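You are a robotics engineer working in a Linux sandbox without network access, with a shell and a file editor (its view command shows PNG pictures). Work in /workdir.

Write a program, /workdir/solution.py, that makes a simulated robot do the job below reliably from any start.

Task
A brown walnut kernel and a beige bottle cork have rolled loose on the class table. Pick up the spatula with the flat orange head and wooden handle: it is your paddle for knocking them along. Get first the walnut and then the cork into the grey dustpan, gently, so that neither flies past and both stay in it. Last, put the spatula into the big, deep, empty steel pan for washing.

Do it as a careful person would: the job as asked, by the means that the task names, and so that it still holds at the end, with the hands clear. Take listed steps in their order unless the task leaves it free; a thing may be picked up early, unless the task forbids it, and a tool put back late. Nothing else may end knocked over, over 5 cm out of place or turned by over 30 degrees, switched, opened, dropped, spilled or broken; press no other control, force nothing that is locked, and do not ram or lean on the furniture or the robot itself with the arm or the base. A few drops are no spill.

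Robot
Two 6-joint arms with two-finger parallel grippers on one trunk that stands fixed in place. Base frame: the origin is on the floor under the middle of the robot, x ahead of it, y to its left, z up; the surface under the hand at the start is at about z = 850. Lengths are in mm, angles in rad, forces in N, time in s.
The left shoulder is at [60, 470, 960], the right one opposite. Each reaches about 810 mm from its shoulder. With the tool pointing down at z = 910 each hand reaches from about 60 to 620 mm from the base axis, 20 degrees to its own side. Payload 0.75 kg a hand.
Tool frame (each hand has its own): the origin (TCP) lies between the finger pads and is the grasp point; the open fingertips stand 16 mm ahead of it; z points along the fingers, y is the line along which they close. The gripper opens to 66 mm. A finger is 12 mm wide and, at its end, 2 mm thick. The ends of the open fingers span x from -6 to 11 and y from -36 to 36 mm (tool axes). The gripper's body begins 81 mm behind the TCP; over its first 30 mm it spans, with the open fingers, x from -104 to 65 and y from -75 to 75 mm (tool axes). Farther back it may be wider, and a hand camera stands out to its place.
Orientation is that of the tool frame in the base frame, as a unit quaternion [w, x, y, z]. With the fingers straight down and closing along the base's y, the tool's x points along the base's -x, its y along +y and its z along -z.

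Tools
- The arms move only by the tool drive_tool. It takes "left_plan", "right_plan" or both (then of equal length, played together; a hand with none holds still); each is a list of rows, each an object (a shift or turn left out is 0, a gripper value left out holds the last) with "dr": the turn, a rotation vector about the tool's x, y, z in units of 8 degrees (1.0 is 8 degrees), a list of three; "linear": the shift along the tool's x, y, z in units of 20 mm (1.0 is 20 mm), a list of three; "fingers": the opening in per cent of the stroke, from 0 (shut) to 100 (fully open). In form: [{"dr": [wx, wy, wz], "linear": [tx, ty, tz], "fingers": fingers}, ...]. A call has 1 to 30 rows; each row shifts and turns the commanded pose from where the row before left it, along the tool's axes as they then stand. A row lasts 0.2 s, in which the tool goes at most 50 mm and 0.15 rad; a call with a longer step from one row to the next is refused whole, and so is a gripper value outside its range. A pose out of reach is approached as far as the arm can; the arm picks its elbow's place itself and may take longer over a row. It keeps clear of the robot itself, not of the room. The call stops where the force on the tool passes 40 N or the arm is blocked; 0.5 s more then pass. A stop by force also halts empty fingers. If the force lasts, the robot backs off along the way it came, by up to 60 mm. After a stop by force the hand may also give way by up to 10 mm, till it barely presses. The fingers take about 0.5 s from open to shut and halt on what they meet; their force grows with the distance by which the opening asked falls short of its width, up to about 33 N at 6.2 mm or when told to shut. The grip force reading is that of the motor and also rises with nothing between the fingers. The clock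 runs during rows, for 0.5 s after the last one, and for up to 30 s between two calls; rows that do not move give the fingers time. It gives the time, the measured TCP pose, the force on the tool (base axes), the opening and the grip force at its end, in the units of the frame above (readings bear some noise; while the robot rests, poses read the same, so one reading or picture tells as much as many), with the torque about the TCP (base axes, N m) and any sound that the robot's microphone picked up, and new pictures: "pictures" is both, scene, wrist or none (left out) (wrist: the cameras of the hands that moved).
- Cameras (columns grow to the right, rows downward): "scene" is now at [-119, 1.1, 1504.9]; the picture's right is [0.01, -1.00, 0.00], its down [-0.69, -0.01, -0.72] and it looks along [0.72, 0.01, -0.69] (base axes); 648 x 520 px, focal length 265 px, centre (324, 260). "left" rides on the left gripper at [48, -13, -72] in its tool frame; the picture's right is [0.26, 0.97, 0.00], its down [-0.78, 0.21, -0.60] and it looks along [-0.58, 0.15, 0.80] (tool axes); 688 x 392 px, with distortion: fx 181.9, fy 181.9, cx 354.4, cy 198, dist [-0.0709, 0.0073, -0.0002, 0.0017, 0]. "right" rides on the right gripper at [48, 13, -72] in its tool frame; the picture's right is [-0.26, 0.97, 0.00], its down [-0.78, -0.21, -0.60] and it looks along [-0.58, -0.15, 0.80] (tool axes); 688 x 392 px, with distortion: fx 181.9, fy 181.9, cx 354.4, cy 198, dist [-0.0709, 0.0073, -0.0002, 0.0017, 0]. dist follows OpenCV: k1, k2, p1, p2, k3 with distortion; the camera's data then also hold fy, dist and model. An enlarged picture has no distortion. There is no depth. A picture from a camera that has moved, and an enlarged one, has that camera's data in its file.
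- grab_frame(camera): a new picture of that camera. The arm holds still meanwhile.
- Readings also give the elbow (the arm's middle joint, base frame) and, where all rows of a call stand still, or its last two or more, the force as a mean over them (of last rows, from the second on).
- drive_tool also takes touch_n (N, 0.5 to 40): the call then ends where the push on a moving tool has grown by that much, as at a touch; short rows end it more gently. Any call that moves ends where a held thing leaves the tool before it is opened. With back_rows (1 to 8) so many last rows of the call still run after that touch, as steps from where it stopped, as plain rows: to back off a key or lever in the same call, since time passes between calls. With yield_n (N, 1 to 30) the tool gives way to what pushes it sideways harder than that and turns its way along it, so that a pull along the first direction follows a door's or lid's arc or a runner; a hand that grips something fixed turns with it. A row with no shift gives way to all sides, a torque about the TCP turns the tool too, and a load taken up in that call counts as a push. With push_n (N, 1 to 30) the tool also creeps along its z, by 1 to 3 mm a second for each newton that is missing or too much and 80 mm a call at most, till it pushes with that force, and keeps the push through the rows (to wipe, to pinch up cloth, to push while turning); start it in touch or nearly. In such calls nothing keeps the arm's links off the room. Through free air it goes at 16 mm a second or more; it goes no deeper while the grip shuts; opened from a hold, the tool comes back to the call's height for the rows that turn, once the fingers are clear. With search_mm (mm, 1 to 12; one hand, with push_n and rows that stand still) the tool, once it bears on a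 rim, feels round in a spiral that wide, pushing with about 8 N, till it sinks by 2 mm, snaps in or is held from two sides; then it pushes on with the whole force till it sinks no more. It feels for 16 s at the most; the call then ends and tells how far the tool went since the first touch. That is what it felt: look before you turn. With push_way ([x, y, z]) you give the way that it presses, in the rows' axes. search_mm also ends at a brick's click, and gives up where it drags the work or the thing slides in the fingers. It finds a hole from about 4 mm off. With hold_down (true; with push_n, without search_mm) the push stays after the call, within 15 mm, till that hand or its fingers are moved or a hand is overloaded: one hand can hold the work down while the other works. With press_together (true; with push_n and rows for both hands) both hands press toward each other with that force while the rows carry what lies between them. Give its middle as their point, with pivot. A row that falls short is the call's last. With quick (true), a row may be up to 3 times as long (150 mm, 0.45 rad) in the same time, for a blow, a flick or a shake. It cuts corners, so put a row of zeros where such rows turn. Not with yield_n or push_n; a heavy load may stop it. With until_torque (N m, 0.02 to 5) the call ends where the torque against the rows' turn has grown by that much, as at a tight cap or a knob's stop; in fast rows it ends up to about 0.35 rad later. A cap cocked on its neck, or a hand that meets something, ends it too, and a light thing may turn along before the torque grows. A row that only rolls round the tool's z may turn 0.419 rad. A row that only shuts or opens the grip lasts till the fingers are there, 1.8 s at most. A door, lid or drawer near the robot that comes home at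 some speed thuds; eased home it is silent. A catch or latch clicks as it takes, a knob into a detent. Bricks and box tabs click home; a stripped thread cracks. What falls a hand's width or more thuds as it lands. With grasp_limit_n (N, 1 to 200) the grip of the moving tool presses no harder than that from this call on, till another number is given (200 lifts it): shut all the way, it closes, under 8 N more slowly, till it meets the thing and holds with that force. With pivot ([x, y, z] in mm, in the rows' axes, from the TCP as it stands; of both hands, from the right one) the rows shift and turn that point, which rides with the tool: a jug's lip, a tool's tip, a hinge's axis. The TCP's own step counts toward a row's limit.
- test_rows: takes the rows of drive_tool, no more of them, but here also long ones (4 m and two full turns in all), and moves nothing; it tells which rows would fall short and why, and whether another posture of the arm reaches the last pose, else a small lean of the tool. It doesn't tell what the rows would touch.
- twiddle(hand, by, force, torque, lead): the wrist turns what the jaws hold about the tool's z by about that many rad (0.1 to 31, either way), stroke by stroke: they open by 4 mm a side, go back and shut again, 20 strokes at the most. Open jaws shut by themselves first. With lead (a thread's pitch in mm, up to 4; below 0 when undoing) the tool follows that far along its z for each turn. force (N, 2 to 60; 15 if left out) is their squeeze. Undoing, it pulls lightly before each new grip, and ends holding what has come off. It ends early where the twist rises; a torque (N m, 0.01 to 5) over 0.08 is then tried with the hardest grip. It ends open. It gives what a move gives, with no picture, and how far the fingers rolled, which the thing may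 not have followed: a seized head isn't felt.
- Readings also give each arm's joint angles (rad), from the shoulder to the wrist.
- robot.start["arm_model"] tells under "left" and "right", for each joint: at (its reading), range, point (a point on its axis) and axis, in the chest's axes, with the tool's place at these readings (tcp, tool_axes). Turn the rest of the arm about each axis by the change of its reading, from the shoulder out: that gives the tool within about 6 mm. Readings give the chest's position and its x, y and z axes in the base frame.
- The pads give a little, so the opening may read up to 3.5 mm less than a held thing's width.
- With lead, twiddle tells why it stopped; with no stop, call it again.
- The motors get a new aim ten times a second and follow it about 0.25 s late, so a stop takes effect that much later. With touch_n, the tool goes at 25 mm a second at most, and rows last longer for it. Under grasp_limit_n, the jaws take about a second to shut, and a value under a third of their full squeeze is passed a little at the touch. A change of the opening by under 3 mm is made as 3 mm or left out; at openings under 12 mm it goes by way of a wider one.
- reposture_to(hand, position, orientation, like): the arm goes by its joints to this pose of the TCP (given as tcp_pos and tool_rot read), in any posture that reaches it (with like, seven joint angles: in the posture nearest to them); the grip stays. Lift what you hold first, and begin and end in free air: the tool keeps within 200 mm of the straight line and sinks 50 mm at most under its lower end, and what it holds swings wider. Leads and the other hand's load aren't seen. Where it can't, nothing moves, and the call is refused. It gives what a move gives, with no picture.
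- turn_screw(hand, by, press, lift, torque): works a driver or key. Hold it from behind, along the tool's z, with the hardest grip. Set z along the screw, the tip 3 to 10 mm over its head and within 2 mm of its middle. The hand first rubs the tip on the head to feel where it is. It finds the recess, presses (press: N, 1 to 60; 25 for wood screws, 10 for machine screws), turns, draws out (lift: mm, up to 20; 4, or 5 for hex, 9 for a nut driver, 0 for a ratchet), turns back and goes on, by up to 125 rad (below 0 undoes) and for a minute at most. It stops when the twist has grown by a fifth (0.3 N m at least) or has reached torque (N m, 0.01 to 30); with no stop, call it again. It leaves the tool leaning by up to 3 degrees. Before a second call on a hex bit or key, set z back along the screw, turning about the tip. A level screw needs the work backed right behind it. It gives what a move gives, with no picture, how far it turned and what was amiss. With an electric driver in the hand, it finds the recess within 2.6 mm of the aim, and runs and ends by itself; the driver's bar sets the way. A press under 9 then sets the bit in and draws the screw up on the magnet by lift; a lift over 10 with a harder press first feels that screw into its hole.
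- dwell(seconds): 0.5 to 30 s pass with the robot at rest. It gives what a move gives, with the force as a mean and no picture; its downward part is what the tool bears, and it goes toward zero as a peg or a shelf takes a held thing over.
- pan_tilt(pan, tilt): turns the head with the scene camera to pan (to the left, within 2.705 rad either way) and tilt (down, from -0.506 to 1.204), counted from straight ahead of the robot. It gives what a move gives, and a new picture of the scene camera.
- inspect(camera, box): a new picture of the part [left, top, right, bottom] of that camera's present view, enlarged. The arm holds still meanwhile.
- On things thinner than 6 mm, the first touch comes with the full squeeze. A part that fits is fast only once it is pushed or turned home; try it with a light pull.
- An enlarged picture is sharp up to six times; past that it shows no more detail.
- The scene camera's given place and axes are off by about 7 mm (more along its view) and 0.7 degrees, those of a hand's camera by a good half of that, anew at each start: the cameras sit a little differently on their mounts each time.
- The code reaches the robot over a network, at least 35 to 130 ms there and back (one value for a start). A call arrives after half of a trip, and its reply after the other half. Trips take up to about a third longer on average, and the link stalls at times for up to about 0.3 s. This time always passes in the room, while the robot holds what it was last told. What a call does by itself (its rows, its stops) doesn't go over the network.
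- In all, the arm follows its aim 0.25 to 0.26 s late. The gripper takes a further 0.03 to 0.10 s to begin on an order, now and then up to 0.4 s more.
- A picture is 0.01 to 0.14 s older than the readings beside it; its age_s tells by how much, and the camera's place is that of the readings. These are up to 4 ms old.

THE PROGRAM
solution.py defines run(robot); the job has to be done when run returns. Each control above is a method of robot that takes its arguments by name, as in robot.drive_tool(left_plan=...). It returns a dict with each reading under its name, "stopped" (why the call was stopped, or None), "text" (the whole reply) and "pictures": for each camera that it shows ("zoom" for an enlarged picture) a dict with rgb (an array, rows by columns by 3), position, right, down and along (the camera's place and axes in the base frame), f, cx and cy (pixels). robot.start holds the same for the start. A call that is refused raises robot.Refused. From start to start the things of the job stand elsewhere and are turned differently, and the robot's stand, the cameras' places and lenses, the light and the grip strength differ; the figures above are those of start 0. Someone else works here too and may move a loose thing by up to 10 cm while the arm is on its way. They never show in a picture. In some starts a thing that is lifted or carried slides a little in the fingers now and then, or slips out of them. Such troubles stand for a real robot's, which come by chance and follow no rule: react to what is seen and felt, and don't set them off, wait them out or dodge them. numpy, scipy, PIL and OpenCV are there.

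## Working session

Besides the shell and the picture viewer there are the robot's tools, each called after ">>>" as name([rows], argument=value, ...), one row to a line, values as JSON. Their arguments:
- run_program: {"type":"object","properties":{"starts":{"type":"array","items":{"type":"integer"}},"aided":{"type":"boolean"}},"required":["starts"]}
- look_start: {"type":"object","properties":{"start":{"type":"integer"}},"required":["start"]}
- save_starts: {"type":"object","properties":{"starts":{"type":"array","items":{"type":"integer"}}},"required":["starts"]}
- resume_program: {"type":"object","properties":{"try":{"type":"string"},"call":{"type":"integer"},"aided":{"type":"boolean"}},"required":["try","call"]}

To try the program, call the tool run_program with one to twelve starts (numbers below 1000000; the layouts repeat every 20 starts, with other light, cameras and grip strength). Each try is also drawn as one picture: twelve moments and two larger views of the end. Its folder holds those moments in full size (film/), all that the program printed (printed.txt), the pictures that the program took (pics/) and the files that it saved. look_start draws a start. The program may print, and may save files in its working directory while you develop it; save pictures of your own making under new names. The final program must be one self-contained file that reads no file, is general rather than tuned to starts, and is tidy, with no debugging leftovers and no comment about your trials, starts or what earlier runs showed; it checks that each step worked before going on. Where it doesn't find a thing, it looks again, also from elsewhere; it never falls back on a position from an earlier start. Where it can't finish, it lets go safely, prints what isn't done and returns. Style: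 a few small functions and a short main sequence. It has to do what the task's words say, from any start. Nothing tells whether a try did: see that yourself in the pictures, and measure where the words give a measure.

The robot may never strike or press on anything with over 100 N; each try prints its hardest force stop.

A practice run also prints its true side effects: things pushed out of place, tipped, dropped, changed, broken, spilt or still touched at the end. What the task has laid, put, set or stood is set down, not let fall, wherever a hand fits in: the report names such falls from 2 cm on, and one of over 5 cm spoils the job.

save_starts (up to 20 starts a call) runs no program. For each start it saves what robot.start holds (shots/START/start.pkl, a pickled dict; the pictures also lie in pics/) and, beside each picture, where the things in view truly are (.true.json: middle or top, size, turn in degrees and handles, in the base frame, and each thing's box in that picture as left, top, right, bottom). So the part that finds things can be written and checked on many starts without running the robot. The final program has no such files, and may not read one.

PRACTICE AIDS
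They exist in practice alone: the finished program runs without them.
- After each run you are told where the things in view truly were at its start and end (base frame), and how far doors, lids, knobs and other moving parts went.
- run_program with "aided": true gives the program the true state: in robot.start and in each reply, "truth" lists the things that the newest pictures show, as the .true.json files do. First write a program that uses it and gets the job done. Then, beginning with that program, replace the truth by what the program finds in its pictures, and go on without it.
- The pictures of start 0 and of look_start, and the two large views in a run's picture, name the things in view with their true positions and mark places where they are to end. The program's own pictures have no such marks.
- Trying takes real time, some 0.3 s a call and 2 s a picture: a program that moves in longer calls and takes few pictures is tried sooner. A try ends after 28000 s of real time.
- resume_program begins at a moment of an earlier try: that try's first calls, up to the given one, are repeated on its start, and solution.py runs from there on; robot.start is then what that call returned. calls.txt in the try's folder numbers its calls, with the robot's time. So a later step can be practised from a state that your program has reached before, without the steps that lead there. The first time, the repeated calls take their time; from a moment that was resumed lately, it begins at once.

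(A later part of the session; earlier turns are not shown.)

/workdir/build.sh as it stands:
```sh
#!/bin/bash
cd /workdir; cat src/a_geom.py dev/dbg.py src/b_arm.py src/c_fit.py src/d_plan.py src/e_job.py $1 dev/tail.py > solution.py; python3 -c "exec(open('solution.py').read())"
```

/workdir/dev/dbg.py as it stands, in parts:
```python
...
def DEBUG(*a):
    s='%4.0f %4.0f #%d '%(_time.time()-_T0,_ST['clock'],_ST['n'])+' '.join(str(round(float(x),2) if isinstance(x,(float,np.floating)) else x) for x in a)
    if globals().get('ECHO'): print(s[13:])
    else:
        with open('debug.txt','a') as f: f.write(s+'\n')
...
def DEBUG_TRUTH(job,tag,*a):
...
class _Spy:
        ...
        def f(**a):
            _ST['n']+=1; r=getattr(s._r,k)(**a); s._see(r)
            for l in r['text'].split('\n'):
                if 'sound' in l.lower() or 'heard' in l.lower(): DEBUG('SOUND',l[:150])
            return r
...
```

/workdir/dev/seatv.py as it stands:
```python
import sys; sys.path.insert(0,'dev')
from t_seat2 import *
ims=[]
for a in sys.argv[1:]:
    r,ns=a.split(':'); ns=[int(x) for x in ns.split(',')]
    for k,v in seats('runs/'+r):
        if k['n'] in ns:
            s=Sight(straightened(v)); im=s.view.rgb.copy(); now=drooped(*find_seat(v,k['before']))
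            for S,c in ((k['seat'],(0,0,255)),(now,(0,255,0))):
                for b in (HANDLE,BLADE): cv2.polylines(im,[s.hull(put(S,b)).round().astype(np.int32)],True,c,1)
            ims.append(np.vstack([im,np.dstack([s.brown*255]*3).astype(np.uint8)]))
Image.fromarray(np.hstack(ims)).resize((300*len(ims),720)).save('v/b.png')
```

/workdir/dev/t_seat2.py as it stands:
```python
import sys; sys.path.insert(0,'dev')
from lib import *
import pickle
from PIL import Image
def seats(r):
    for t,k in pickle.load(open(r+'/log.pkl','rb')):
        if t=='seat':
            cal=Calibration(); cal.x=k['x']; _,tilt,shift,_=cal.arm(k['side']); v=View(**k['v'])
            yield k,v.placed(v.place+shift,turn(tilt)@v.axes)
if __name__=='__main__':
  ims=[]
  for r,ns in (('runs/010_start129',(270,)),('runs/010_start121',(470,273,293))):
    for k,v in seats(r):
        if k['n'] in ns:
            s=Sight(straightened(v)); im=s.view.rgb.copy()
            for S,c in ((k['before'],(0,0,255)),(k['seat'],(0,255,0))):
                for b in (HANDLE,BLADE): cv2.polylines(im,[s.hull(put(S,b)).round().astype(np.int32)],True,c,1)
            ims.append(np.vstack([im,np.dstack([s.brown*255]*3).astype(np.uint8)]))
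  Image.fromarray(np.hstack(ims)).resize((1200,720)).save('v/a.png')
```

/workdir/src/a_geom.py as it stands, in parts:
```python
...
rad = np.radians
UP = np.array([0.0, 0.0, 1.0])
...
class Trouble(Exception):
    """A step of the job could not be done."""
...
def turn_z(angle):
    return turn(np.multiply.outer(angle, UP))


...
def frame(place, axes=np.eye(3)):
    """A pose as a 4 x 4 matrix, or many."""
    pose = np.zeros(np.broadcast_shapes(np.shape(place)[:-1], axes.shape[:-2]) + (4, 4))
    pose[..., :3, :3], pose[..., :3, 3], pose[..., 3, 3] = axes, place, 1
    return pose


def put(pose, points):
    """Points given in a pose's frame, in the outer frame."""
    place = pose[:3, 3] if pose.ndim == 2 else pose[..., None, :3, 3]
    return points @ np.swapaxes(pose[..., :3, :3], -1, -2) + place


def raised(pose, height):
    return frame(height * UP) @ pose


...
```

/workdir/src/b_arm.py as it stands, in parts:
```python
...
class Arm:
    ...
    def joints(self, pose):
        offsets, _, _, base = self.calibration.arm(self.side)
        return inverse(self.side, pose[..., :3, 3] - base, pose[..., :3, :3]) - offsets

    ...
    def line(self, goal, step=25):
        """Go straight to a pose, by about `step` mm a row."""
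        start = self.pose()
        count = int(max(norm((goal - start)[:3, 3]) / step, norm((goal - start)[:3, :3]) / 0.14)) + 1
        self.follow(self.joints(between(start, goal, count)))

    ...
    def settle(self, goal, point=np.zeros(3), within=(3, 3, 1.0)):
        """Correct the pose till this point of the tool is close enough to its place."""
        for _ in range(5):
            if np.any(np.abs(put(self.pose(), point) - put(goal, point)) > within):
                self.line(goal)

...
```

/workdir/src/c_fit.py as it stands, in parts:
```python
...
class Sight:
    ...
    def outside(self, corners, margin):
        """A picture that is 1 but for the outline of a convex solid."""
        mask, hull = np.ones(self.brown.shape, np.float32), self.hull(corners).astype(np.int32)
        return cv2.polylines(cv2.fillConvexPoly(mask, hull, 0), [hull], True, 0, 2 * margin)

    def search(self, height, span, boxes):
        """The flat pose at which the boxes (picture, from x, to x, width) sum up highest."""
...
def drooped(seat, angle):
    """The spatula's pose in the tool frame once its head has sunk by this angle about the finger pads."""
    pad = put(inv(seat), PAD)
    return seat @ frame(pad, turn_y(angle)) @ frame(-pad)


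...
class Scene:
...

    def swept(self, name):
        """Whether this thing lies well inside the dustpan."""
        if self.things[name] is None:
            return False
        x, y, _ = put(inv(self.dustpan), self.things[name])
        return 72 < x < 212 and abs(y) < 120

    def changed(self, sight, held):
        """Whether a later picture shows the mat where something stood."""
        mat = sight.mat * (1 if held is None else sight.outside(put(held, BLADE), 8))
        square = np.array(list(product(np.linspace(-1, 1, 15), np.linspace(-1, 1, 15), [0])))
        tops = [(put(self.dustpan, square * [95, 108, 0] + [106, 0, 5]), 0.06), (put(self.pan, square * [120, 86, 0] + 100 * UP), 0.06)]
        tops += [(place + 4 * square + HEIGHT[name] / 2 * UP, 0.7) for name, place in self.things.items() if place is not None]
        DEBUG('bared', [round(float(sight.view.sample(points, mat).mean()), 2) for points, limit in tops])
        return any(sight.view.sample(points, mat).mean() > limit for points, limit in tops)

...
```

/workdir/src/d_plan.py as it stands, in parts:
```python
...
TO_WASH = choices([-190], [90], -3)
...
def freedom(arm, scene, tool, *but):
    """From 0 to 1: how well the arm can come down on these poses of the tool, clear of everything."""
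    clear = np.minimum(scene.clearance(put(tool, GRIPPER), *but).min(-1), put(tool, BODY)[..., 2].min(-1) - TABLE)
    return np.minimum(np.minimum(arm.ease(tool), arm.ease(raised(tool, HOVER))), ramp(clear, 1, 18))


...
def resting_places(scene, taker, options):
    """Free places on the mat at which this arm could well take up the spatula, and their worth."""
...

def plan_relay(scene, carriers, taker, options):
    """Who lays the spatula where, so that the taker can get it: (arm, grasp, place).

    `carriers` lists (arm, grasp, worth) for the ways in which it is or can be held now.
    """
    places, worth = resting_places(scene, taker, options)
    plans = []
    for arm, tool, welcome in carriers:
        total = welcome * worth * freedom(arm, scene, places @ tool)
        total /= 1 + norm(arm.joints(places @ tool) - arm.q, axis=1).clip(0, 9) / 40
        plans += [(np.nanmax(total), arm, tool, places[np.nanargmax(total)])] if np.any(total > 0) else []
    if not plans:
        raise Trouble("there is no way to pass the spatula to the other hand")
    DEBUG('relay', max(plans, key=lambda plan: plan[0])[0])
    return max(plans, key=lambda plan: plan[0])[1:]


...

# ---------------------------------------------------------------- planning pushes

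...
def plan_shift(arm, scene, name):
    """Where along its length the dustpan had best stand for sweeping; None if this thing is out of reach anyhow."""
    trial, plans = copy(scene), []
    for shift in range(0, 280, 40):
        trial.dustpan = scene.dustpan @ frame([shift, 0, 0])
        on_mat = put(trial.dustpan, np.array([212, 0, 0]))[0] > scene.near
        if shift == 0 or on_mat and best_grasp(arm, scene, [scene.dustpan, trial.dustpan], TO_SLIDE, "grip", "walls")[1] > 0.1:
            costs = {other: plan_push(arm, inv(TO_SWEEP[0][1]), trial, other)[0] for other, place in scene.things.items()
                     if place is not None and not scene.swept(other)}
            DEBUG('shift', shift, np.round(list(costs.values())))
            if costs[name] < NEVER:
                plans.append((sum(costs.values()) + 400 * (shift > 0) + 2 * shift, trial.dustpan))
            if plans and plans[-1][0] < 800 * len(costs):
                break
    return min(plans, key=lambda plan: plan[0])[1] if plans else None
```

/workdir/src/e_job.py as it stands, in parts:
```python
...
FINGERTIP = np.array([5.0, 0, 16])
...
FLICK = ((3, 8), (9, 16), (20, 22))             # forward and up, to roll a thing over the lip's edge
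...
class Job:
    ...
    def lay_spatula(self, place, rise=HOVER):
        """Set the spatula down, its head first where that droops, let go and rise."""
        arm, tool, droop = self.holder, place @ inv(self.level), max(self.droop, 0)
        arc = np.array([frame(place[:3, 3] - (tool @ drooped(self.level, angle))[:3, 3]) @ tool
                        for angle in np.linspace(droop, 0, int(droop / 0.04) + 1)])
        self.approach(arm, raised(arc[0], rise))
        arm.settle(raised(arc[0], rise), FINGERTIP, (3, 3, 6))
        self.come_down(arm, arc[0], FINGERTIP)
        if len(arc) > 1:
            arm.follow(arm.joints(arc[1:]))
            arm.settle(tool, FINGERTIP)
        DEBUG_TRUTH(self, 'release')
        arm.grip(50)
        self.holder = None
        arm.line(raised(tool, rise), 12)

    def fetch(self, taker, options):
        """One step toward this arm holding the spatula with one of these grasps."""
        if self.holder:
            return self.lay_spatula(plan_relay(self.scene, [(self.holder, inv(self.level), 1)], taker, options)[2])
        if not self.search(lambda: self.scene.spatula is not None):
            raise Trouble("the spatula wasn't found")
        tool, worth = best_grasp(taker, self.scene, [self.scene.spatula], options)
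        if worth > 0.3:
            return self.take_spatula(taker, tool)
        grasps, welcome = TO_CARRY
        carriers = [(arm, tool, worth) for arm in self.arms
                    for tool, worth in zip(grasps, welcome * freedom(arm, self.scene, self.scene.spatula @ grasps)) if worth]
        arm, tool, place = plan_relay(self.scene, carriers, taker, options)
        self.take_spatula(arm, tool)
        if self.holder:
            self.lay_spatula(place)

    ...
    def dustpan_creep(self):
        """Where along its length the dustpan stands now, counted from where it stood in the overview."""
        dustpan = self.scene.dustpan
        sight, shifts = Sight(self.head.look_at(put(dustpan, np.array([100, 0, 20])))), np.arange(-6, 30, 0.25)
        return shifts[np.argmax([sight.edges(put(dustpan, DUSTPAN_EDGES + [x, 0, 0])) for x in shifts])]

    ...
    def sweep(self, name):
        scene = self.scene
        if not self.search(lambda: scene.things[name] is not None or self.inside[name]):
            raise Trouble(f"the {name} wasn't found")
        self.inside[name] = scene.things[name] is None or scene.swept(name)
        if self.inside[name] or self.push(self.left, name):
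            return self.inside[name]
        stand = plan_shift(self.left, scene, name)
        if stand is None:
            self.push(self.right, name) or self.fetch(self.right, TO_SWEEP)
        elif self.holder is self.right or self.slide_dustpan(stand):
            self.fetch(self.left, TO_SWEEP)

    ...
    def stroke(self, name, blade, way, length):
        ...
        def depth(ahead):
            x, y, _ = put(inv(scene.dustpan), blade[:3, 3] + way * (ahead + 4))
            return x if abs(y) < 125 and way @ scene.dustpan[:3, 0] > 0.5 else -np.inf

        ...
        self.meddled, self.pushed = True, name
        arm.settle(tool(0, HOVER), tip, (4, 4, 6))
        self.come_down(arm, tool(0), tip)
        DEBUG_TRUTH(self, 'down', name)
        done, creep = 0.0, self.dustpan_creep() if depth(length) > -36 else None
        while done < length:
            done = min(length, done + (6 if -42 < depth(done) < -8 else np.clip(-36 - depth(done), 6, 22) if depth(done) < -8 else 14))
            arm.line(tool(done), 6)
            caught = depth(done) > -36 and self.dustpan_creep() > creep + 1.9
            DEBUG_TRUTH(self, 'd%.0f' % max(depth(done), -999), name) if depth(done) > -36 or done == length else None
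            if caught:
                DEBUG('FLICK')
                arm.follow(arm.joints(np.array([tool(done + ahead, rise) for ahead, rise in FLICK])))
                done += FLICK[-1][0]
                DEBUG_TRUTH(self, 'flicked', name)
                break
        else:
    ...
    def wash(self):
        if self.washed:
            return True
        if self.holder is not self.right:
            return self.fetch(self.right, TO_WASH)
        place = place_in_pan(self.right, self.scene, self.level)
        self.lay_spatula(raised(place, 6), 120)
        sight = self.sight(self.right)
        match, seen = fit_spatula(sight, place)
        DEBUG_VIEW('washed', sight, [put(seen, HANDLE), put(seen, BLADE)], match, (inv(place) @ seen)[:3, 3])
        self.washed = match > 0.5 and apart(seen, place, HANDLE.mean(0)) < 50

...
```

View /workdir/v/b.png

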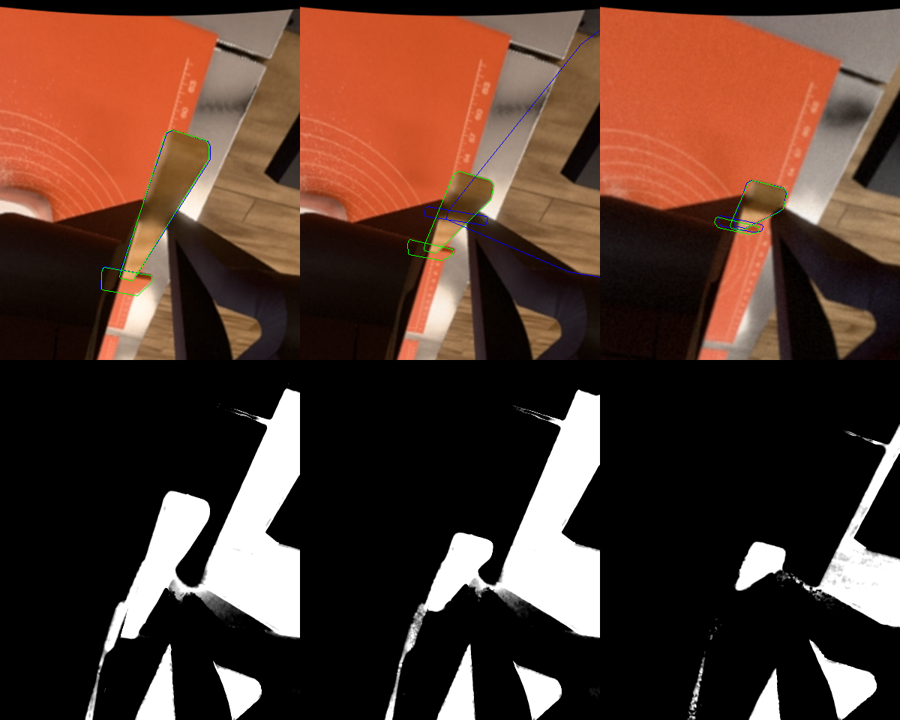

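```bash
cd /workdir && python3 - <<'E'
s=open('src/d_plan.py').read()
a=s.index("def plan_relay"); b=s.index("# ---------------------------------------------------------------- planning pushes")
s=s[:a]+'''def laying(seat, droop):
    """The tool's poses, in the frame of the lying spatula, by which a drooping one is set down head first."""
    tool, angles = inv(seat), np.linspace(max(droop, 0), 0, int(max(droop, 0) / 0.04) + 1)
    return np.array([frame(-(tool @ drooped(seat, angle))[:3, 3]) @ tool for angle in angles])


def plan_relay(scene, carriers, taker, options):
    """Who lays the spatula where, so that the taker can get it: (arm, grasp, place).

    `carriers` lists (arm, laying poses, worth) for the ways in which it is or can be held now.
    """
    places, worth = resting_places(scene, taker, options)
    plans = []
    for arm, tools, welcome in carriers:
        total = welcome * worth * np.min([freedom(arm, scene, places @ tool) for tool in tools[::-max(len(tools) - 1, 1)]], 0)
        total /= 1 + norm(arm.joints(places @ tools[-1]) - arm.q, axis=1).clip(0, 9) / 40
        plans += [(np.nanmax(total), arm, tools[-1], places[np.nanargmax(total)])] if np.any(total > 0) else []
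    if not plans:
        raise Trouble("there is no way to pass the spatula to the other hand")
    DEBUG('relay', max(plans, key=lambda plan: plan[0])[0])
    return max(plans, key=lambda plan: plan[0])[1:]


def place_in_pan(arm, scene, tools):
    """The spatula's pose lying aslant in the pan that the arm reaches best by these laying poses."""
    places = scene.pan @ frame(7 * UP, turn_z(rad([31, -31, 149, -149]))) @ frame([113, 0, 0])
    ease = np.min([arm.ease(raised(places @ tool, height)) for tool in tools for height in (0, 120)], 0)
    DEBUG('pan ease', ease)
    return places[ease.argmax()] if ease.max() > 0 else None


'''+s[b:]
s=s.replace("if place is not None and not scene.swept(other)}","if place is not None and (other == name or scene.depth(other) < 70)}")
open('src/d_plan.py','w').write(s)

s=open('src/c_fit.py').read()
a=s.index("    def swept"); b=s.index("    def changed")
s=s[:a]+'''    def depth(self, name):
        """How far behind the dustpan's edge this thing lies; 0 if it is outside."""
        x, y, _ = put(inv(self.dustpan), self.things[name])
        return x if 0 < x < 212 and abs(y) < 120 else 0

'''+s[b:]
open('src/c_fit.py','w').write(s)

s=open('src/e_job.py').read()
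s=s.replace('''        arm, tool, droop = self.holder, place @ inv(self.level), max(self.droop, 0)
        arc = np.array([frame(place[:3, 3] - (tool @ drooped(self.level, angle))[:3, 3]) @ tool
                        for angle in np.linspace(droop, 0, int(droop / 0.04) + 1)])
''','''        arm, arc = self.holder, place @ laying(self.level, self.droop)
''').replace('''            arm.settle(tool, FINGERTIP)
        DEBUG_TRUTH(self, 'release')''','''            arm.settle(arc[-1], FINGERTIP)
        DEBUG_TRUTH(self, 'release')''').replace("arm.line(raised(tool, rise), 12)","arm.line(raised(arc[-1], rise), 12)")
s=s.replace('''            return self.lay_spatula(plan_relay(self.scene, [(self.holder, inv(self.level), 1)], taker, options)[2])''',
'''            return self.lay_spatula(plan_relay(self.scene, [(self.holder, laying(self.level, self.droop), 1)], taker, options)[2])''')
s=s.replace("carriers = [(arm, tool, worth) for arm","carriers = [(arm, [tool], worth) for arm")
s=s.replace('''        if self.holder is not self.right:
            return self.fetch(self.right, TO_WASH)
        place = place_in_pan(self.right, self.scene, self.level)
''','''        place = place_in_pan(self.right, self.scene, laying(self.level, self.droop)) if self.holder is self.right else None
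        if place is None:
            return self.fetch(self.right, TO_WASH)
''')
s=s.replace("self.inside[name] = scene.things[name] is None or scene.swept(name)","self.inside[name] = scene.things[name] is None or scene.depth(name) > (70 if self.inside[name] else 88)")
s=s.replace("caught = depth(done) > -36 and self.dustpan_creep() > creep + 1.9","caught = depth(done) > -36 and self.dustpan_creep() > creep + np.interp(depth(done), [0, 40], [1.9, 7])")
open('src/e_job.py','w').write(s)
E
grep -n "swept" src/*.py; ./build.sh
```

```text
src/e_job.py:93:            swept = put(np.array([arm.pose(step) for step in path]), points)
src/e_job.py:94:            room = np.minimum(self.scene.clearance(swept), swept[..., 2] - TABLE - 20).min(1)
```

>>> run_program(starts=[161,167,168,178,163,174,171,175], aided=true)

```text
start 161: the program ran to its end; ended at 566 s after 334 calls; force stops 0; side effects: none; picture: runs/013_start161/film.png
truly, at the start (base frame, mm): dough spatula middle [341.0, -27.0, 856.0], turned -175.0 degrees; walnut kernel middle [359.0, 110.0, 855.0], turned -174.0 degrees; dustpan middle [537.0, 290.0, 883.0], turned 180.0 degrees; bottle cork middle [450.0, 80.0, 865.0], turned -180.0 degrees; deep steel pan middle [500.0, -250.0, 901.0], turned -90.0 degrees; baking mat middle [500.0, 53.0, 851.0], its own corners [[250.0, 398.0, 851.0], [250.0, -292.0, 851.0], [750.0, -292.0, 851.0], [750.0, 398.0, 851.0]], 100% lying open
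truly, at the end (base frame, mm): dough spatula middle [497.0, -243.0, 860.0], turned -59.0 degrees; dustpan middle [552.0, 291.0, 883.0], turned -174.0 degrees; bottle cork middle [491.0, 262.0, 867.0], turned 92.0 degrees; deep steel pan middle [500.0, -250.0, 901.0], turned -90.0 degrees; lidded tub lid middle [520.0, -700.0, 916.0], turned -180.0 degrees; baking mat middle [505.0, -655.0, 851.0], its own corners [[255.0, -315.0, 851.0], [255.0, -995.0, 851.0], [755.0, -995.0, 851.0], [755.0, -315.0, 851.0]], 100% lying open; lidded tub middle [520.0, -700.0, 884.0], turned -180.0 degrees; lidded tub lid middle [530.0, 780.0, 916.0], turned -177.0 degrees; lidded tub middle [530.0, 780.0, 884.0], turned -177.0 degrees; baking mat middle [515.0, 813.0, 851.0], its own corners [[268.0, 1170.0, 851.0], [262.0, 460.0, 851.0], [762.0, 456.0, 851.0], [768.0, 1166.0, 851.0]], 100% lying open

start 167: the program ran to its end; ended at 797 s after 467 calls; force stops 0; side effects: none; picture: runs/013_start167/film.png
truly, at the start (base frame, mm): dough spatula middle [329.0, -95.0, 856.0], turned -53.0 degrees; dustpan middle [453.0, 290.0, 883.0], turned 172.0 degrees; bottle cork middle [606.0, 75.0, 865.0], turned 85.0 degrees; deep steel pan middle [588.0, -302.0, 901.0], turned 124.0 degrees; baking mat middle [550.0, 53.0, 851.0], its own corners [[300.0, 398.0, 851.0], [300.0, -292.0, 851.0], [800.0, -292.0, 851.0], [800.0, 398.0, 851.0]], 100% lying open
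truly, at the end (base frame, mm): dough spatula middle [581.0, -302.0, 860.0], turned -25.0 degrees; walnut kernel middle [360.0, 227.0, 861.0], turned 161.0 degrees; dustpan middle [453.0, 285.0, 883.0], turned 171.0 degrees; bottle cork middle [382.0, 273.0, 867.0], turned 85.0 degrees; deep steel pan middle [587.0, -302.0, 901.0], turned 124.0 degrees; lidded tub lid middle [570.0, -700.0, 916.0], turned -180.0 degrees; baking mat middle [555.0, -655.0, 851.0], its own corners [[305.0, -317.0, 851.0], [305.0, -995.0, 851.0], [805.0, -995.0, 851.0], [803.0, -315.0, 851.0]], 100% lying open; lidded tub middle [570.0, -700.0, 884.0], turned -180.0 degrees; lidded tub lid middle [580.0, 780.0, 916.0], turned -177.0 degrees; lidded tub middle [580.0, 780.0, 884.0], turned -177.0 degrees; baking mat middle [565.0, 813.0, 851.0], its own corners [[318.0, 1170.0, 851.0], [312.0, 460.0, 851.0], [812.0, 456.0, 851.0], [818.0, 1166.0, 851.0]], 100% lying open

start 168: the program ran to its end; ended at 1404 s after 889 calls; force stops 0; side effects: dustpan was pushed out of place; dustpan is still touched; picture: runs/013_start168/film.png
truly, at the start (base frame, mm): dough spatula middle [484.0, -30.0, 856.0], turned 152.0 degrees; walnut kernel middle [567.0, 173.0, 856.0], turned -123.0 degrees; dustpan middle [533.0, 352.0, 883.0], turned -1.0 degrees; bottle cork middle [558.0, 80.0, 865.0], turned 28.0 degrees; deep steel pan middle [654.0, -313.0, 901.0], turned 177.0 degrees
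truly, at the end (base frame, mm): dough spatula middle [552.0, 139.0, 856.0], turned -13.0 degrees; walnut kernel middle [347.0, 298.0, 861.0], turned -81.0 degrees; dustpan middle [270.0, 356.0, 864.0], turned 7.0 degrees; bottle cork middle [249.0, 381.0, 840.0], turned -30.0 degrees; deep steel pan middle [654.0, -313.0, 901.0], turned 177.0 degrees; lidded tub lid middle [670.0, -650.0, 916.0], turned -180.0 degrees; baking mat middle [655.0, -605.0, 851.0], its own corners [[405.0, -265.0, 851.0], [405.0, -945.0, 851.0], [905.0, -945.0, 851.0], [905.0, -265.0, 851.0]], 100% lying open; lidded tub middle [670.0, -650.0, 884.0], turned -180.0 degrees; lidded tub lid middle [680.0, 830.0, 916.0], turned -177.0 degrees
Not done: the cork into the dustpan; the dustpan back in its place; the spatula into the steel pan (the cork wasn't found)

start 178: the program ran to its end; ended at 733 s after 448 calls; force stops 0; side effects: none; picture: runs/013_start178/film.png
truly, at the start (base frame, mm): dough spatula middle [332.0, -56.0, 856.0], turned 3.0 degrees; walnut kernel middle [400.0, 21.0, 856.0], turned 56.0 degrees; dustpan middle [453.0, 235.0, 883.0], turned -179.0 degrees; bottle cork middle [309.0, 28.0, 865.0], turned 97.0 degrees; deep steel pan middle [590.0, -210.0, 901.0], turned -95.0 degrees; baking mat middle [500.0, 3.0, 851.0], its own corners [[251.0, 347.0, 851.0], [250.0, -342.0, 851.0], [750.0, -342.0, 851.0], [750.0, 348.0, 851.0]], 100% lying open
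truly, at the end (base frame, mm): dough spatula middle [587.0, -214.0, 860.0], turned 55.0 degrees; walnut kernel middle [376.0, 136.0, 861.0], turned 38.0 degrees; dustpan middle [451.0, 224.0, 883.0], turned -178.0 degrees; bottle cork middle [385.0, 184.0, 867.0], turned 86.0 degrees; deep steel pan middle [590.0, -210.0, 901.0], turned -95.0 degrees; lidded tub lid middle [520.0, -750.0, 916.0], turned -180.0 degrees; lidded tub lid middle [530.0, 730.0, 916.0], turned -177.0 degrees; baking mat middle [505.0, -705.0, 851.0], its own corners [[255.0, -365.0, 851.0], [255.0, -1045.0, 851.0], [755.0, -1045.0, 851.0], [755.0, -365.0, 851.0]], 100% lying open; lidded tub middle [520.0, -750.0, 884.0], turned -180.0 degrees; lidded tub middle [530.0, 730.0, 884.0], turned -177.0 degrees; baking mat middle [515.0, 763.0, 851.0], its own corners [[269.0, 1120.0, 851.0], [262.0, 410.0, 851.0], [762.0, 406.0, 851.0], [769.0, 1115.0, 851.0]], 100% lying open

start 163: the program ran to its end; ended at 779 s after 488 calls; force stops 0; side effects: none; picture: runs/013_start163/film.png
truly, at the start (base frame, mm): dough spatula middle [302.0, -183.0, 856.0], turned -96.0 degrees; walnut kernel middle [339.0, 77.0, 856.0], turned 165.0 degrees; dustpan middle [588.0, 190.0, 883.0], turned 180.0 degrees; bottle cork middle [456.0, 5.0, 865.0], turned 75.0 degrees; deep steel pan middle [522.0, -263.0, 901.0], turned -157.0 degrees; baking mat middle [550.0, -47.0, 851.0], its own corners [[300.0, 298.0, 851.0], [300.0, -392.0, 851.0], [800.0, -392.0, 851.0], [800.0, 297.0, 851.0]], 100% lying open
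truly, at the end (base frame, mm): dough spatula middle [515.0, -261.0, 860.0], turned -7.0 degrees; walnut kernel middle [522.0, 149.0, 860.0], turned 108.0 degrees; dustpan middle [591.0, 191.0, 883.0], turned -180.0 degrees; bottle cork middle [529.0, 89.0, 867.0], turned -32.0 degrees; deep steel pan middle [522.0, -263.0, 901.0], turned -157.0 degrees; lidded tub lid middle [580.0, 680.0, 916.0], turned -177.0 degrees; lidded tub middle [580.0, 680.0, 884.0], turned -177.0 degrees; lidded tub lid middle [570.0, -800.0, 916.0], turned -180.0 degrees; baking mat middle [565.0, 713.0, 851.0], its own corners [[319.0, 1070.0, 851.0], [312.0, 360.0, 851.0], [812.0, 356.0, 851.0], [819.0, 1065.0, 851.0]], 100% lying open; baking mat middle [555.0, -755.0, 851.0], its own corners [[305.0, -415.0, 851.0], [305.0, -1095.0, 851.0], [805.0, -1095.0, 851.0], [805.0, -415.0, 851.0]], 100% lying open; lidded tub middle [570.0, -800.0, 884.0], turned -180.0 degrees

start 174: the program ran to its end; ended at 749 s after 416 calls; force stops 0; side effects: none; picture: runs/013_start174/film.png
truly, at the start (base frame, mm): dough spatula middle [401.0, -11.0, 856.0], turned 180.0 degrees; walnut kernel middle [513.0, 133.0, 856.0], turned 72.0 degrees; dustpan middle [587.0, 290.0, 883.0], turned 180.0 degrees; bottle cork middle [572.0, 26.0, 865.0], turned -91.0 degrees; deep steel pan middle [519.0, -313.0, 901.0], turned 178.0 degrees; baking mat middle [550.0, 53.0, 851.0], its own corners [[300.0, 398.0, 851.0], [300.0, -292.0, 851.0], [800.0, -292.0, 851.0], [800.0, 398.0, 851.0]], 100% lying open
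truly, at the end (base frame, mm): dough spatula middle [515.0, -315.0, 860.0], turned 28.0 degrees; walnut kernel middle [532.0, 214.0, 861.0], turned 34.0 degrees; dustpan middle [597.0, 293.0, 883.0], turned -178.0 degrees; bottle cork middle [536.0, 244.0, 867.0], turned -91.0 degrees; deep steel pan middle [518.0, -314.0, 901.0], turned 178.0 degrees; lidded tub lid middle [570.0, -700.0, 916.0], turned -180.0 degrees; baking mat middle [555.0, -655.0, 851.0], its own corners [[305.0, -315.0, 851.0], [305.0, -995.0, 851.0], [805.0, -995.0, 851.0], [805.0, -315.0, 851.0]], 100% lying open; lidded tub middle [570.0, -700.0, 884.0], turned -180.0 degrees; lidded tub lid middle [580.0, 780.0, 916.0], turned -177.0 degrees; lidded tub middle [580.0, 780.0, 884.0], turned -177.0 degrees; baking mat middle [565.0, 813.0, 851.0], its own corners [[319.0, 1170.0, 851.0], [312.0, 460.0, 851.0], [812.0, 456.0, 851.0], [819.0, 1165.0, 851.0]], 100% lying open

start 171: the program ran to its end; ended at 476 s after 282 calls; force stops 0; side effects: none; picture: runs/013_start171/film.png
truly, at the start (base frame, mm): dough spatula middle [394.0, -113.0, 856.0], turned 3.0 degrees; walnut kernel middle [319.0, -33.0, 855.0], turned -95.0 degrees; dustpan middle [588.0, 190.0, 883.0], turned 180.0 degrees; bottle cork middle [456.0, 19.0, 865.0], turned -80.0 degrees; deep steel pan middle [547.0, -458.0, 901.0], turned -136.0 degrees; lidded tub lid middle [580.0, 680.0, 916.0], turned -177.0 degrees; lidded tub middle [580.0, 680.0, 884.0], turned -177.0 degrees; baking mat middle [565.0, 713.0, 851.0], its own corners [[319.0, 1070.0, 851.0], [312.0, 360.0, 851.0], [812.0, 356.0, 851.0], [819.0, 1065.0, 851.0]], 100% lying open; baking mat middle [550.0, -47.0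, 851.0], its own corners [[300.0, 298.0, 851.0], [300.0, -392.0, 851.0], [800.0, -392.0, 851.0], [800.0, 297.0, 851.0]], 100% lying open
truly, at the end (base frame, mm): dough spatula middle [545.0, -466.0, 860.0], turned 77.0 degrees; dustpan middle [594.0, 190.0, 883.0], turned -178.0 degrees; bottle cork middle [536.0, 143.0, 867.0], turned -84.0 degrees; deep steel pan middle [548.0, -460.0, 901.0], turned -135.0 degrees; lidded tub lid middle [580.0, 680.0, 916.0], turned -177.0 degrees; lidded tub middle [580.0, 680.0, 884.0], turned -177.0 degrees; baking mat middle [565.0, 713.0, 851.0], its own corners [[319.0, 1070.0, 851.0], [312.0, 360.0, 851.0], [812.0, 356.0, 851.0], [819.0, 1065.0, 851.0]], 100% lying open; lidded tub lid middle [570.0, -800.0, 916.0], turned -180.0 degrees; baking mat middle [555.0, -755.0, 851.0], its own corners [[305.0, -415.0, 851.0], [305.0, -1095.0, 851.0], [805.0, -1095.0, 851.0], [805.0, -415.0, 851.0]], 100% lying open; lidded tub middle [570.0, -800.0, 884.0], turned -180.0 degrees

start 175: the program ran to its end; ended at 652 s after 375 calls; force stops 0; side effects: dustpan was pushed out of place; picture: runs/013_start175/film.png
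truly, at the start (base frame, mm): dough spatula middle [483.0, -144.0, 856.0], turned -157.0 degrees; walnut kernel middle [447.0, 25.0, 855.0], turned 140.0 degrees; dustpan middle [574.0, 252.0, 883.0], turned 174.0 degrees; bottle cork middle [578.0, 17.0, 865.0], turned -60.0 degrees; deep steel pan middle [647.0, -416.0, 901.0], turned 83.0 degrees; baking mat middle [600.0, 3.0, 851.0], its own corners [[350.0, 348.0, 851.0], [350.0, -342.0, 851.0], [850.0, -342.0, 851.0], [850.0, 348.0, 851.0]], 100% lying open
truly, at the end (base frame, mm): dough spatula middle [422.0, -70.0, 856.0], turned -59.0 degrees; walnut kernel middle [607.0, 151.0, 861.0], turned -45.0 degrees; dustpan middle [656.0, 233.0, 883.0], turned 178.0 degrees; bottle cork middle [589.0, 177.0, 867.0], turned -95.0 degrees; deep steel pan middle [647.0, -416.0, 901.0], turned 83.0 degrees; lidded tub lid middle [630.0, 730.0, 916.0], turned -177.0 degrees; lidded tub lid middle [620.0, -750.0, 916.0], turned -180.0 degrees; baking mat middle [605.0, -705.0, 851.0], its own corners [[355.0, -365.0, 851.0], [355.0, -1045.0, 851.0], [855.0, -1045.0, 851.0], [855.0, -365.0, 851.0]], 100% lying open; lidded tub middle [630.0, 730.0, 884.0], turned -177.0 degrees; lidded tub middle [620.0, -750.0, 884.0], turned -180.0 degrees; baking mat middle [615.0, 763.0, 851.0], its own corners [[369.0, 1120.0, 851.0], [362.0, 410.0, 851.0], [862.0, 405.0, 851.0], [869.0, 1115.0, 851.0]], 100% lying open
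Not done: the dustpan back in its place; the spatula into the steel pan (the dustpan's handle is out of reach)
```

```bash
cd /workdir; cat > dev/brief.sh <<'E'
#!/bin/bash
# compact story of a run
grep -E "PUSH|TROUBLE|shift|relay|gripped|release|handle|slid|flicked|seat angle|washed|startled|STOP|SOUND|CRASH|END|SCENE" runs/$1/debug.txt | python3 -c "
import sys,re
o=[]
for l in sys.stdin:
    m=re.match(r'\s*\d+\s+(\d+) #(\d+)\s+(.*)',l); t,n,s=m.groups()
    if s.startswith('SCENE'): o.append('\n#%s D%s'%(n,re.search(r'\((.*?)\)',s).group(1).replace(' t0','').replace(' 32 ',' ')))
    elif s.startswith('PUSH'):
        m=re.match(r'PUSH (\w)\w+ \[(.*?)\] \[(.*?)\] (\S+) depth (\S+) (\S+) gap (\S+)',s); f=lambda x:','.join('%.0f'%float(v) for v in x.split())
        o.append('P%s(%s>%s L%s d%s g%s)'%(m[1],f(m[2]),f(m[3]),f(m[4]),'-' if 'inf' in m[5] else f(m[5]),f(m[7])))
    elif s.startswith('seat'): m=re.match(r'seat angle (\S+) pad \[\s*(\S+)',s); o.append('a%.0f/%.0f'%(float(m[1]),-float(m[2])))
    elif s.startswith('flicked'): o.append('flick '+re.search(s.split()[1][0].upper()+r' (\(.*?\))',s[20:]).group(1))
    elif s.startswith('shift'): o.append(re.sub(r'\s+',' ',s.replace('shift ','s').replace('.','')))
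    elif s.startswith(('release','handle','slid','gripped')): o.append(s.split()[0])
    else: o.append(s[:100])
print(*o)
"
E
chmod +x dev/brief.sh; dev/brief.sh 013_start168; dev/brief.sh 013_start175
```

```text
#5 D533 352 y-1 
#25 D533 352 y-1 s0 [1907 2483] s40 [1100 1396] s80 [ 772 1089] handle slid 
#40 D453 345 y-1 s0 [ 845 1040] relay 0.22 gripped release 
#71 D453 345 y-1 s0 [ 793 1060] gripped a71/186 
#88 D453 345 y-1 Pw(529,176>10,-0 L63 d- g4) a70/190 
#109 D453 345 y-1 Pw(583,151>9,4 L102 d- g4) a71/186 
#134 D453 345 y-1 Pw(693,183>-4,9 L80 d- g4) a71/186 
#151 D453 345 y-1 Pw(679,262>-10,0 L143 d-54 g4) flick (613 268 6 y-102 t14) a72/185 
#183 D448 348 y-3 Pw(642,265>-10,1 L113 d-24 g4) flick (597 269 8 y-103 t13) a72/185 
#210 D444 350 y-4 Pw(628,268>-10,1 L103 d-15 g4) a72/190 
#244 D443 350 y-4 Pc(554,50>1,10 L83 d- g4) a72/190 
#268 D443 350 y-4 Pc(522,133>9,4 L192 d- g4) a73/187 
#293 D445 348 y-3 Pc(751,198>-10,0 L23 d- g4) a72/191 
#310 D445 348 y-3 Pc(735,176>-7,7 L84 d- g1) a72/191 
#328 D445 348 y-3 Pc(681,221>-4,9 L80 d- g1) a73/187 
#345 D445 348 y-3 Pc(675,306>-10,0 L143 d-57 g1) flick (593 303 18 y-26 t15) a73/186 
#377 D417 356 y-9 Pc(624,299>-10,2 L133 d-40 g1) flick (556 304 17 y23 t7) a73/184 
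#411 D383 370 y-17 Pc(577,283>-7,7 L147 d-38 g1) flick (532 326 20 y36 t41) a69/184 
#443 D363 373 31 y-11 t1 Pc(565,302>-8,6 L147 d-35 g1) flick (518 353 18 y-24 t52) a69/187 
#471 D346 375 31 y-5 t1 Pc(547,364>-9,5 L125 d-25 g1) flick (505 409 16 y-123 t89) a69/186 
#494 D342 375 31 y-4 t1 Pc(535,424>-9,-4 L102 d-13 g1) flick (484 404 17 y-117 t89) a69/184 
#516 D333 372 31 y-1 t1 Pc(518,407>-10,0 L93 d-7 g1) flick (468 436 19 y-107 t89) a69/186 
#542 D329 371 31 y0 t1 Pc(505,445>-9,-4 L80 d1 g1) flick (397 377 16 y-175 t97) a69/186 
#566 D318 359 30 y3 t1 TROUBLE the cork wasn't found a69/186 
#585 D318 359 30 y3 t1 Pc(487,371>-10,-1 L83 d7 g1) a68/188 
#620 D316 358 30 y4 t1 TROUBLE the cork wasn't found a68/186 
#639 D316 358 30 y4 t1 TROUBLE the cork wasn't found a68/186 
#658 D316 358 30 y4 t1 Pc(489,353>-10,-1 L83 d5 g1) a68/186 
#693 D313 358 30 y5 t1 TROUBLE the cork wasn't found a68/186 
#712 D313 358 30 y5 t1 Pc(487,380>-10,-1 L83 d3 g1) a67/184 
#748 D310 357 30 y6 t1 Pc(492,378>-10,-1 L93 d-6 g1) flick (259 380 -9 y-29 t88) a68/188 TROUBLE the dustpan wasn't found a68/186 
#783 D276 356 14 y7 t16 TROUBLE the cork wasn't found a69/184 
#802 D275 356 14 y7 t15 TROUBLE the cork wasn't found a68/186 
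#821 D273 356 14 y7 t15 TROUBLE the cork wasn't found a68/186 
#840 D272 356 13 y7 t15 TROUBLE the cork wasn't found a67/186 
#859 D271 356 13 y7 t15 relay 0.86 release 
#878 D270 356 13 y7 t15 handle slid END real 4377

#5 D574 252 y174 
#25 D574 252 y174 s0 [1168 1414] s40 [719 996] s80 [661 946] handle slid 
#45 D652 241 y174 s0 [660 939] relay 0.93 gripped release 
#66 D650 239 y175 s0 [661 939] gripped a66/190 
#78 D650 238 y175 Pw(456,-8>-4,9 L125 d- g4) a63/191 
#97 D650 238 y175 Pw(395,87>5,8 L80 d- g4) a61/194 
#115 D650 238 y175 Pw(420,131>1,10 L33 d- g4) a61/194 
#130 D650 238 y175 Pw(413,186>10,-1 L153 d-57 g4) a55/195 
#175 D651 235 y174 Pc(604,-0>-8,5 L192 d- g4) a42/200 
#206 D650 233 y174 Pc(477,74>-8,5 L58 d- g4) a26/203 
#227 D650 233 y174 s0 [492] relay 0.61 release 
#244 D650 231 y177 s0 [518] gripped a71/190 
#257 D650 231 y177 Pc(418,63>0,10 L103 d- g4) a66/196 
#275 D650 231 y177 Pc(408,131>5,9 L58 d- g4) a62/200 
#291 D650 231 y177 Pc(408,187>10,-0 L153 d-65 g4) flick (478 178 19 y-94 t43) a48/204 
#313 D653 232 y178 Pc(455,177>10,-0 L113 d-22 g4) a40/204 
#350 D655 232 y178 relay 0.95 release 
#365 D656 233 y178 TROUBLE the dustpan's handle is out of reach 
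#367 D656 233 y178 TROUBLE the dustpan's handle is out of reach 
#369 D656 233 y178 TROUBLE the dustpan's handle is out of reach 
#371 D656 233 y178 TROUBLE the dustpan's handle is out of reach 
#373 D656 233 y178 TROUBLE the dustpan's handle is out of reach 
#375 D656 233 y178 END real 2231
```

View /workdir/runs/013_start168/film.png

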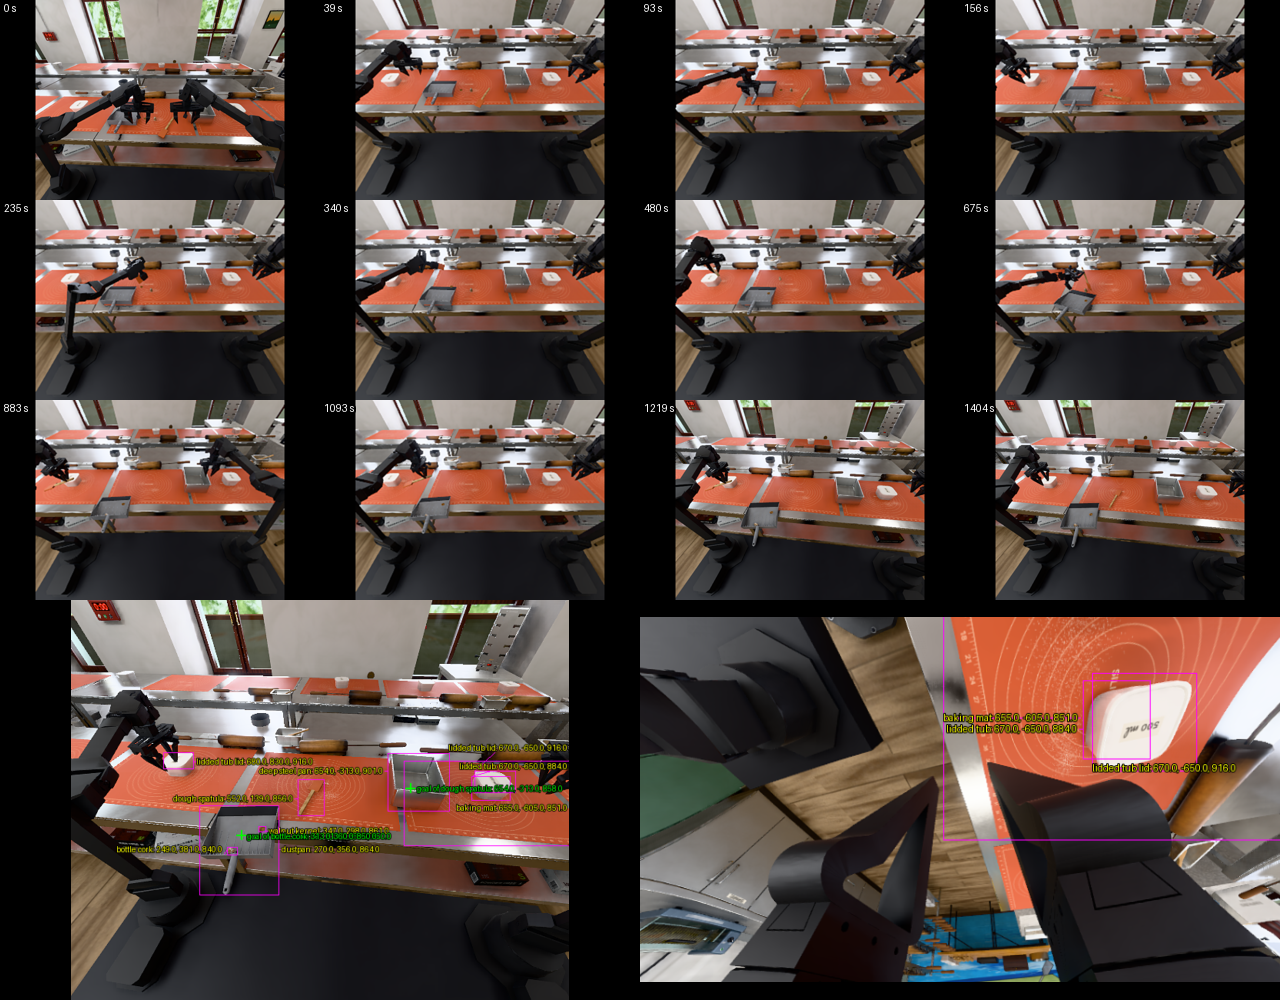

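```bash
cd /workdir && cat > dev/strokes.sh <<'E'
#!/bin/bash
awk -v a=$2 -v b=$3 '{n=substr($3,2)+0; if(n>=a&&n<=b)print}' runs/$1/debug.txt | grep -E " D \(|PUSH|FLICK" | sed -E 's/^ *[0-9]+ +[0-9]+ //; s/ +/ /g; s/tip \[[^]]*\] //' | if [ "$4" = c ]; then sed -E 's/W \([^)]*\) //'; else sed -E 's/C \([^)]*\) //'; fi
E
chmod +x dev/strokes.sh; dev/strokes.sh 013_start168 345 411 c; dev/strokes.sh 013_start168 585 620 c; grep -E "#(542|566|585|620|658|712) .*cork " runs/013_start168/debug.txt | grep -v things | sed -E 's/.* cork/cork/'
```

```text
#345 PUSH cork [674.7 306.4] [-10. 0.5] 143.0 depth -56.96 86.04 gap 1.0
#358 down cork low 5.1 true 0 cerr [-3.2 0.5 4.1] C (644 306 15 y-57 t0) D (445 348 32 y-3 t0)
#362 d-30 cork low 5.5 true 0 cerr [-2.6 0.8 4.3] C (639 306 15 y-57 t0) D (445 348 32 y-3 t0)
#364 d-24 cork low 5.4 true 0 cerr [-3. 0.9 4.2] C (634 306 15 y-53 t0) D (445 348 32 y-3 t0)
#366 d-18 cork low 5.4 true 0 cerr [-2.9 0.8 4.4] C (628 306 15 y-52 t0) D (445 348 32 y-3 t0)
#368 d-12 cork low 5.7 true 0 cerr [-3. 1.1 4.4] C (622 304 15 y-48 t0) D (440 349 32 y-4 t0)
#368 FLICK
#370 flicked cork low 12.1 true 7 cerr [-3. 0.8 3.9] C (593 303 18 y-26 t15) D (419 355 32 y-8 t0)
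#377 PUSH cork [624.3 299. ] [-9.9 1.6] 133.0 depth -40.23 92.77 gap 1.0
#391 down cork low 5.8 true 0 cerr [-2.3 1.5 4.6] C (595 303 15 y-22 t0) D (417 356 32 y-9 t0)
#394 d-34 cork low 5.8 true 0 cerr [-2. 1.5 4.6] C (595 303 15 y-23 t0) D (417 356 32 y-9 t0)
#396 d-28 cork low 5.8 true 0 cerr [-1.9 1.8 4.8] C (595 302 15 y-24 t0) D (417 356 32 y-9 t0)
#398 d-22 cork low 6.1 true 0 cerr [-2.6 2. 5. ] C (595 303 15 y-24 t0) D (417 356 32 y-9 t0)
#400 d-16 cork low 6.0 true 0 cerr [-2.2 2.3 3.9] C (593 303 15 y-23 t0) D (415 357 32 y-9 t0)
#402 d-10 cork low 6.0 true 0 cerr [-1.8 2.6 4.8] C (587 303 15 y-18 t1) D (410 358 32 y-10 t0)
#402 FLICK
#404 flicked cork low 9.0 true 3 cerr [-2.2 2. 4.7] C (556 304 17 y23 t7) D (385 369 32 y-17 t0)
#411 PUSH cork [576.6 282.8] [-7.2 6.9] 147.16 depth -37.65 93.98 gap 1.0
#592 PUSH cork [487.3 371. ] [-10. -0.6] 83.0 depth 7.13 90.13 gap 1.0
#600 down cork low 4.8 true 3 cerr [-2.2 -0. 1.5] C (294 385 12 y-41 t96) D (318 359 30 y3 t1)
#603 d21 cork low 7.4 true 5 cerr [-2.4 0.5 1.9] C (292 384 12 y-41 t96) D (317 358 30 y4 t1)
#605 d35 cork low 9.1 true 7 cerr [-2.4 1.3 1.7] C (292 384 12 y-41 t96) D (316 358 30 y4 t1)
#607 d49 cork low 10.9 true 8 cerr [-2.6 0.1 2.5] C (292 384 12 y-41 t96) D (316 358 30 y4 t1)
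#609 d63 cork low 9.5 true 7 cerr [-2. 0.9 2.1] C (292 384 12 y-40 t96) D (316 358 30 y4 t1)
#611 d77 cork low 7.8 true 5 cerr [-2.2 0.7 2.3] C (292 384 12 y-40 t96) D (316 358 30 y4 t1)
#613 d90 cork low 7.2 true 5 cerr [-1.8 0.6 1.8] C (292 384 12 y-40 t96) D (316 358 30 y4 t1)
cork [472.1 440.3] in dp [ 30.2 -72.5] (466 437 19 y-110 t89)
cork [505.3 445.4] [-9.  -4.4] 80.08 depth 0.72 72.35 gap 1.0
cork None (294 384 12 y-41 t96)
cork None (294 384 12 y-41 t96)
cork None (292 384 12 y-40 t96)
cork None (292 384 12 y-40 t96)
cork None (289 383 12 y-40 t96)
```

```bash
cd /workdir && for r in 168 167 161 178 163 174 171 175; do echo -n "$r down: "; grep -E " down " runs/013_start$r/debug.txt | sed -E 's/.* down (.)\w+ tip.*low (\S+) true (\S+).*/\1\2\/\3/' | tr '\n' ' '; echo; echo -n "    flick: ";  grep -E " flicked " runs/013_start$r/debug.txt | sed -E 's/.* flicked (.)\w+ tip.*low (\S+) true (\S+).*/\1\2\/\3/' | tr '\n' ' '; echo; done; python3 dev/seatv.py 013_start168:86,107,181,308
```

```text
168 down: w4.8/0 w6.3/6 w4.7/0 w4.9/0 w4.8/0 w4.7/0 c3.0/2 c3.3/2 c4.0/0 c0.1/1 c-0.0/0 c5.1/0 c5.8/0 c4.1/-1 c5.0/1 c2.3/0 c2.5/0 c4.6/0 c4.2/2 c4.8/3 c4.6/3 c3.4/1 c4.6/0 
    flick: w28.1/23 w31.1/26 c12.1/7 c9.0/3 c21.6/16 c17.0/12 c27.8/27 c30.4/28 c26.8/22 c30.5/27 c27.4/23 
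167 down: w4.1/5 w3.5/6 w4.2/6 w4.0/6 w5.1/8 w12.3/5 c4.7/7 c3.2/4 c3.9/4 c4.6/-1 c3.9/4 c4.2/3 
    flick: w29.5/31 w32.7/35 w26.2/19 c22.4/17 c25.3/26 
161 down: w3.6/6 w3.8/5 w3.3/5 w3.8/5 w3.1/4 c3.1/4 c3.9/5 c4.2/5 c3.3/4 
    flick: w26.3/28 w27.0/28 c28.3/29 
178 down: w3.4/1 w4.8/5 w3.4/4 c4.6/-1 c3.7/5 c3.3/4 c4.6/3 c3.3/4 c6.7/0 c4.7/4 c3.6/5 
    flick: c25.7/27 c26.4/25 c27.4/28 c20.8/15 c24.9/24 
163 down: w3.7/1 w4.4/0 w5.8/9 w3.9/5 w3.2/0 w0.4/0 w3.2/3 c0.6/0 c0.6/2 c0.4/1 c20.2/25 c5.8/7 
    flick: w26.1/22 w27.4/28 w14.6/12 w28.1/28 
174 down: w4.7/7 w4.2/5 w3.2/5 w4.3/0 w4.8/5 c4.2/3 c4.1/6 c3.5/5 c4.5/6 c4.3/5 c4.3/6 
    flick: c27.9/29 
171 down: w3.6/6 w4.1/6 w3.4/5 c4.8/6 c3.3/5 c4.4/6 c4.6/6 
    flick: c25.4/27 
175 down: w4.3/5 w3.3/5 w4.6/6 w4.0/5 c6.2/6 c4.0/5 c3.2/6 c3.8/0 c3.3/4 c4.3/5 
    flick: c25.5/27 
seat fit -0.71 [-4.3  1.5  4. ] -0.74 match 1.0
seat fit -0.5 [-0.   0.1  4. ] 0.18 match 1.0
seat fit -2.3 [-4.8  1.5  4. ] -0.95 match 1.0
seat fit -1.9 [ 1.3 -0.4  4. ] -0.23 match 1.0
```

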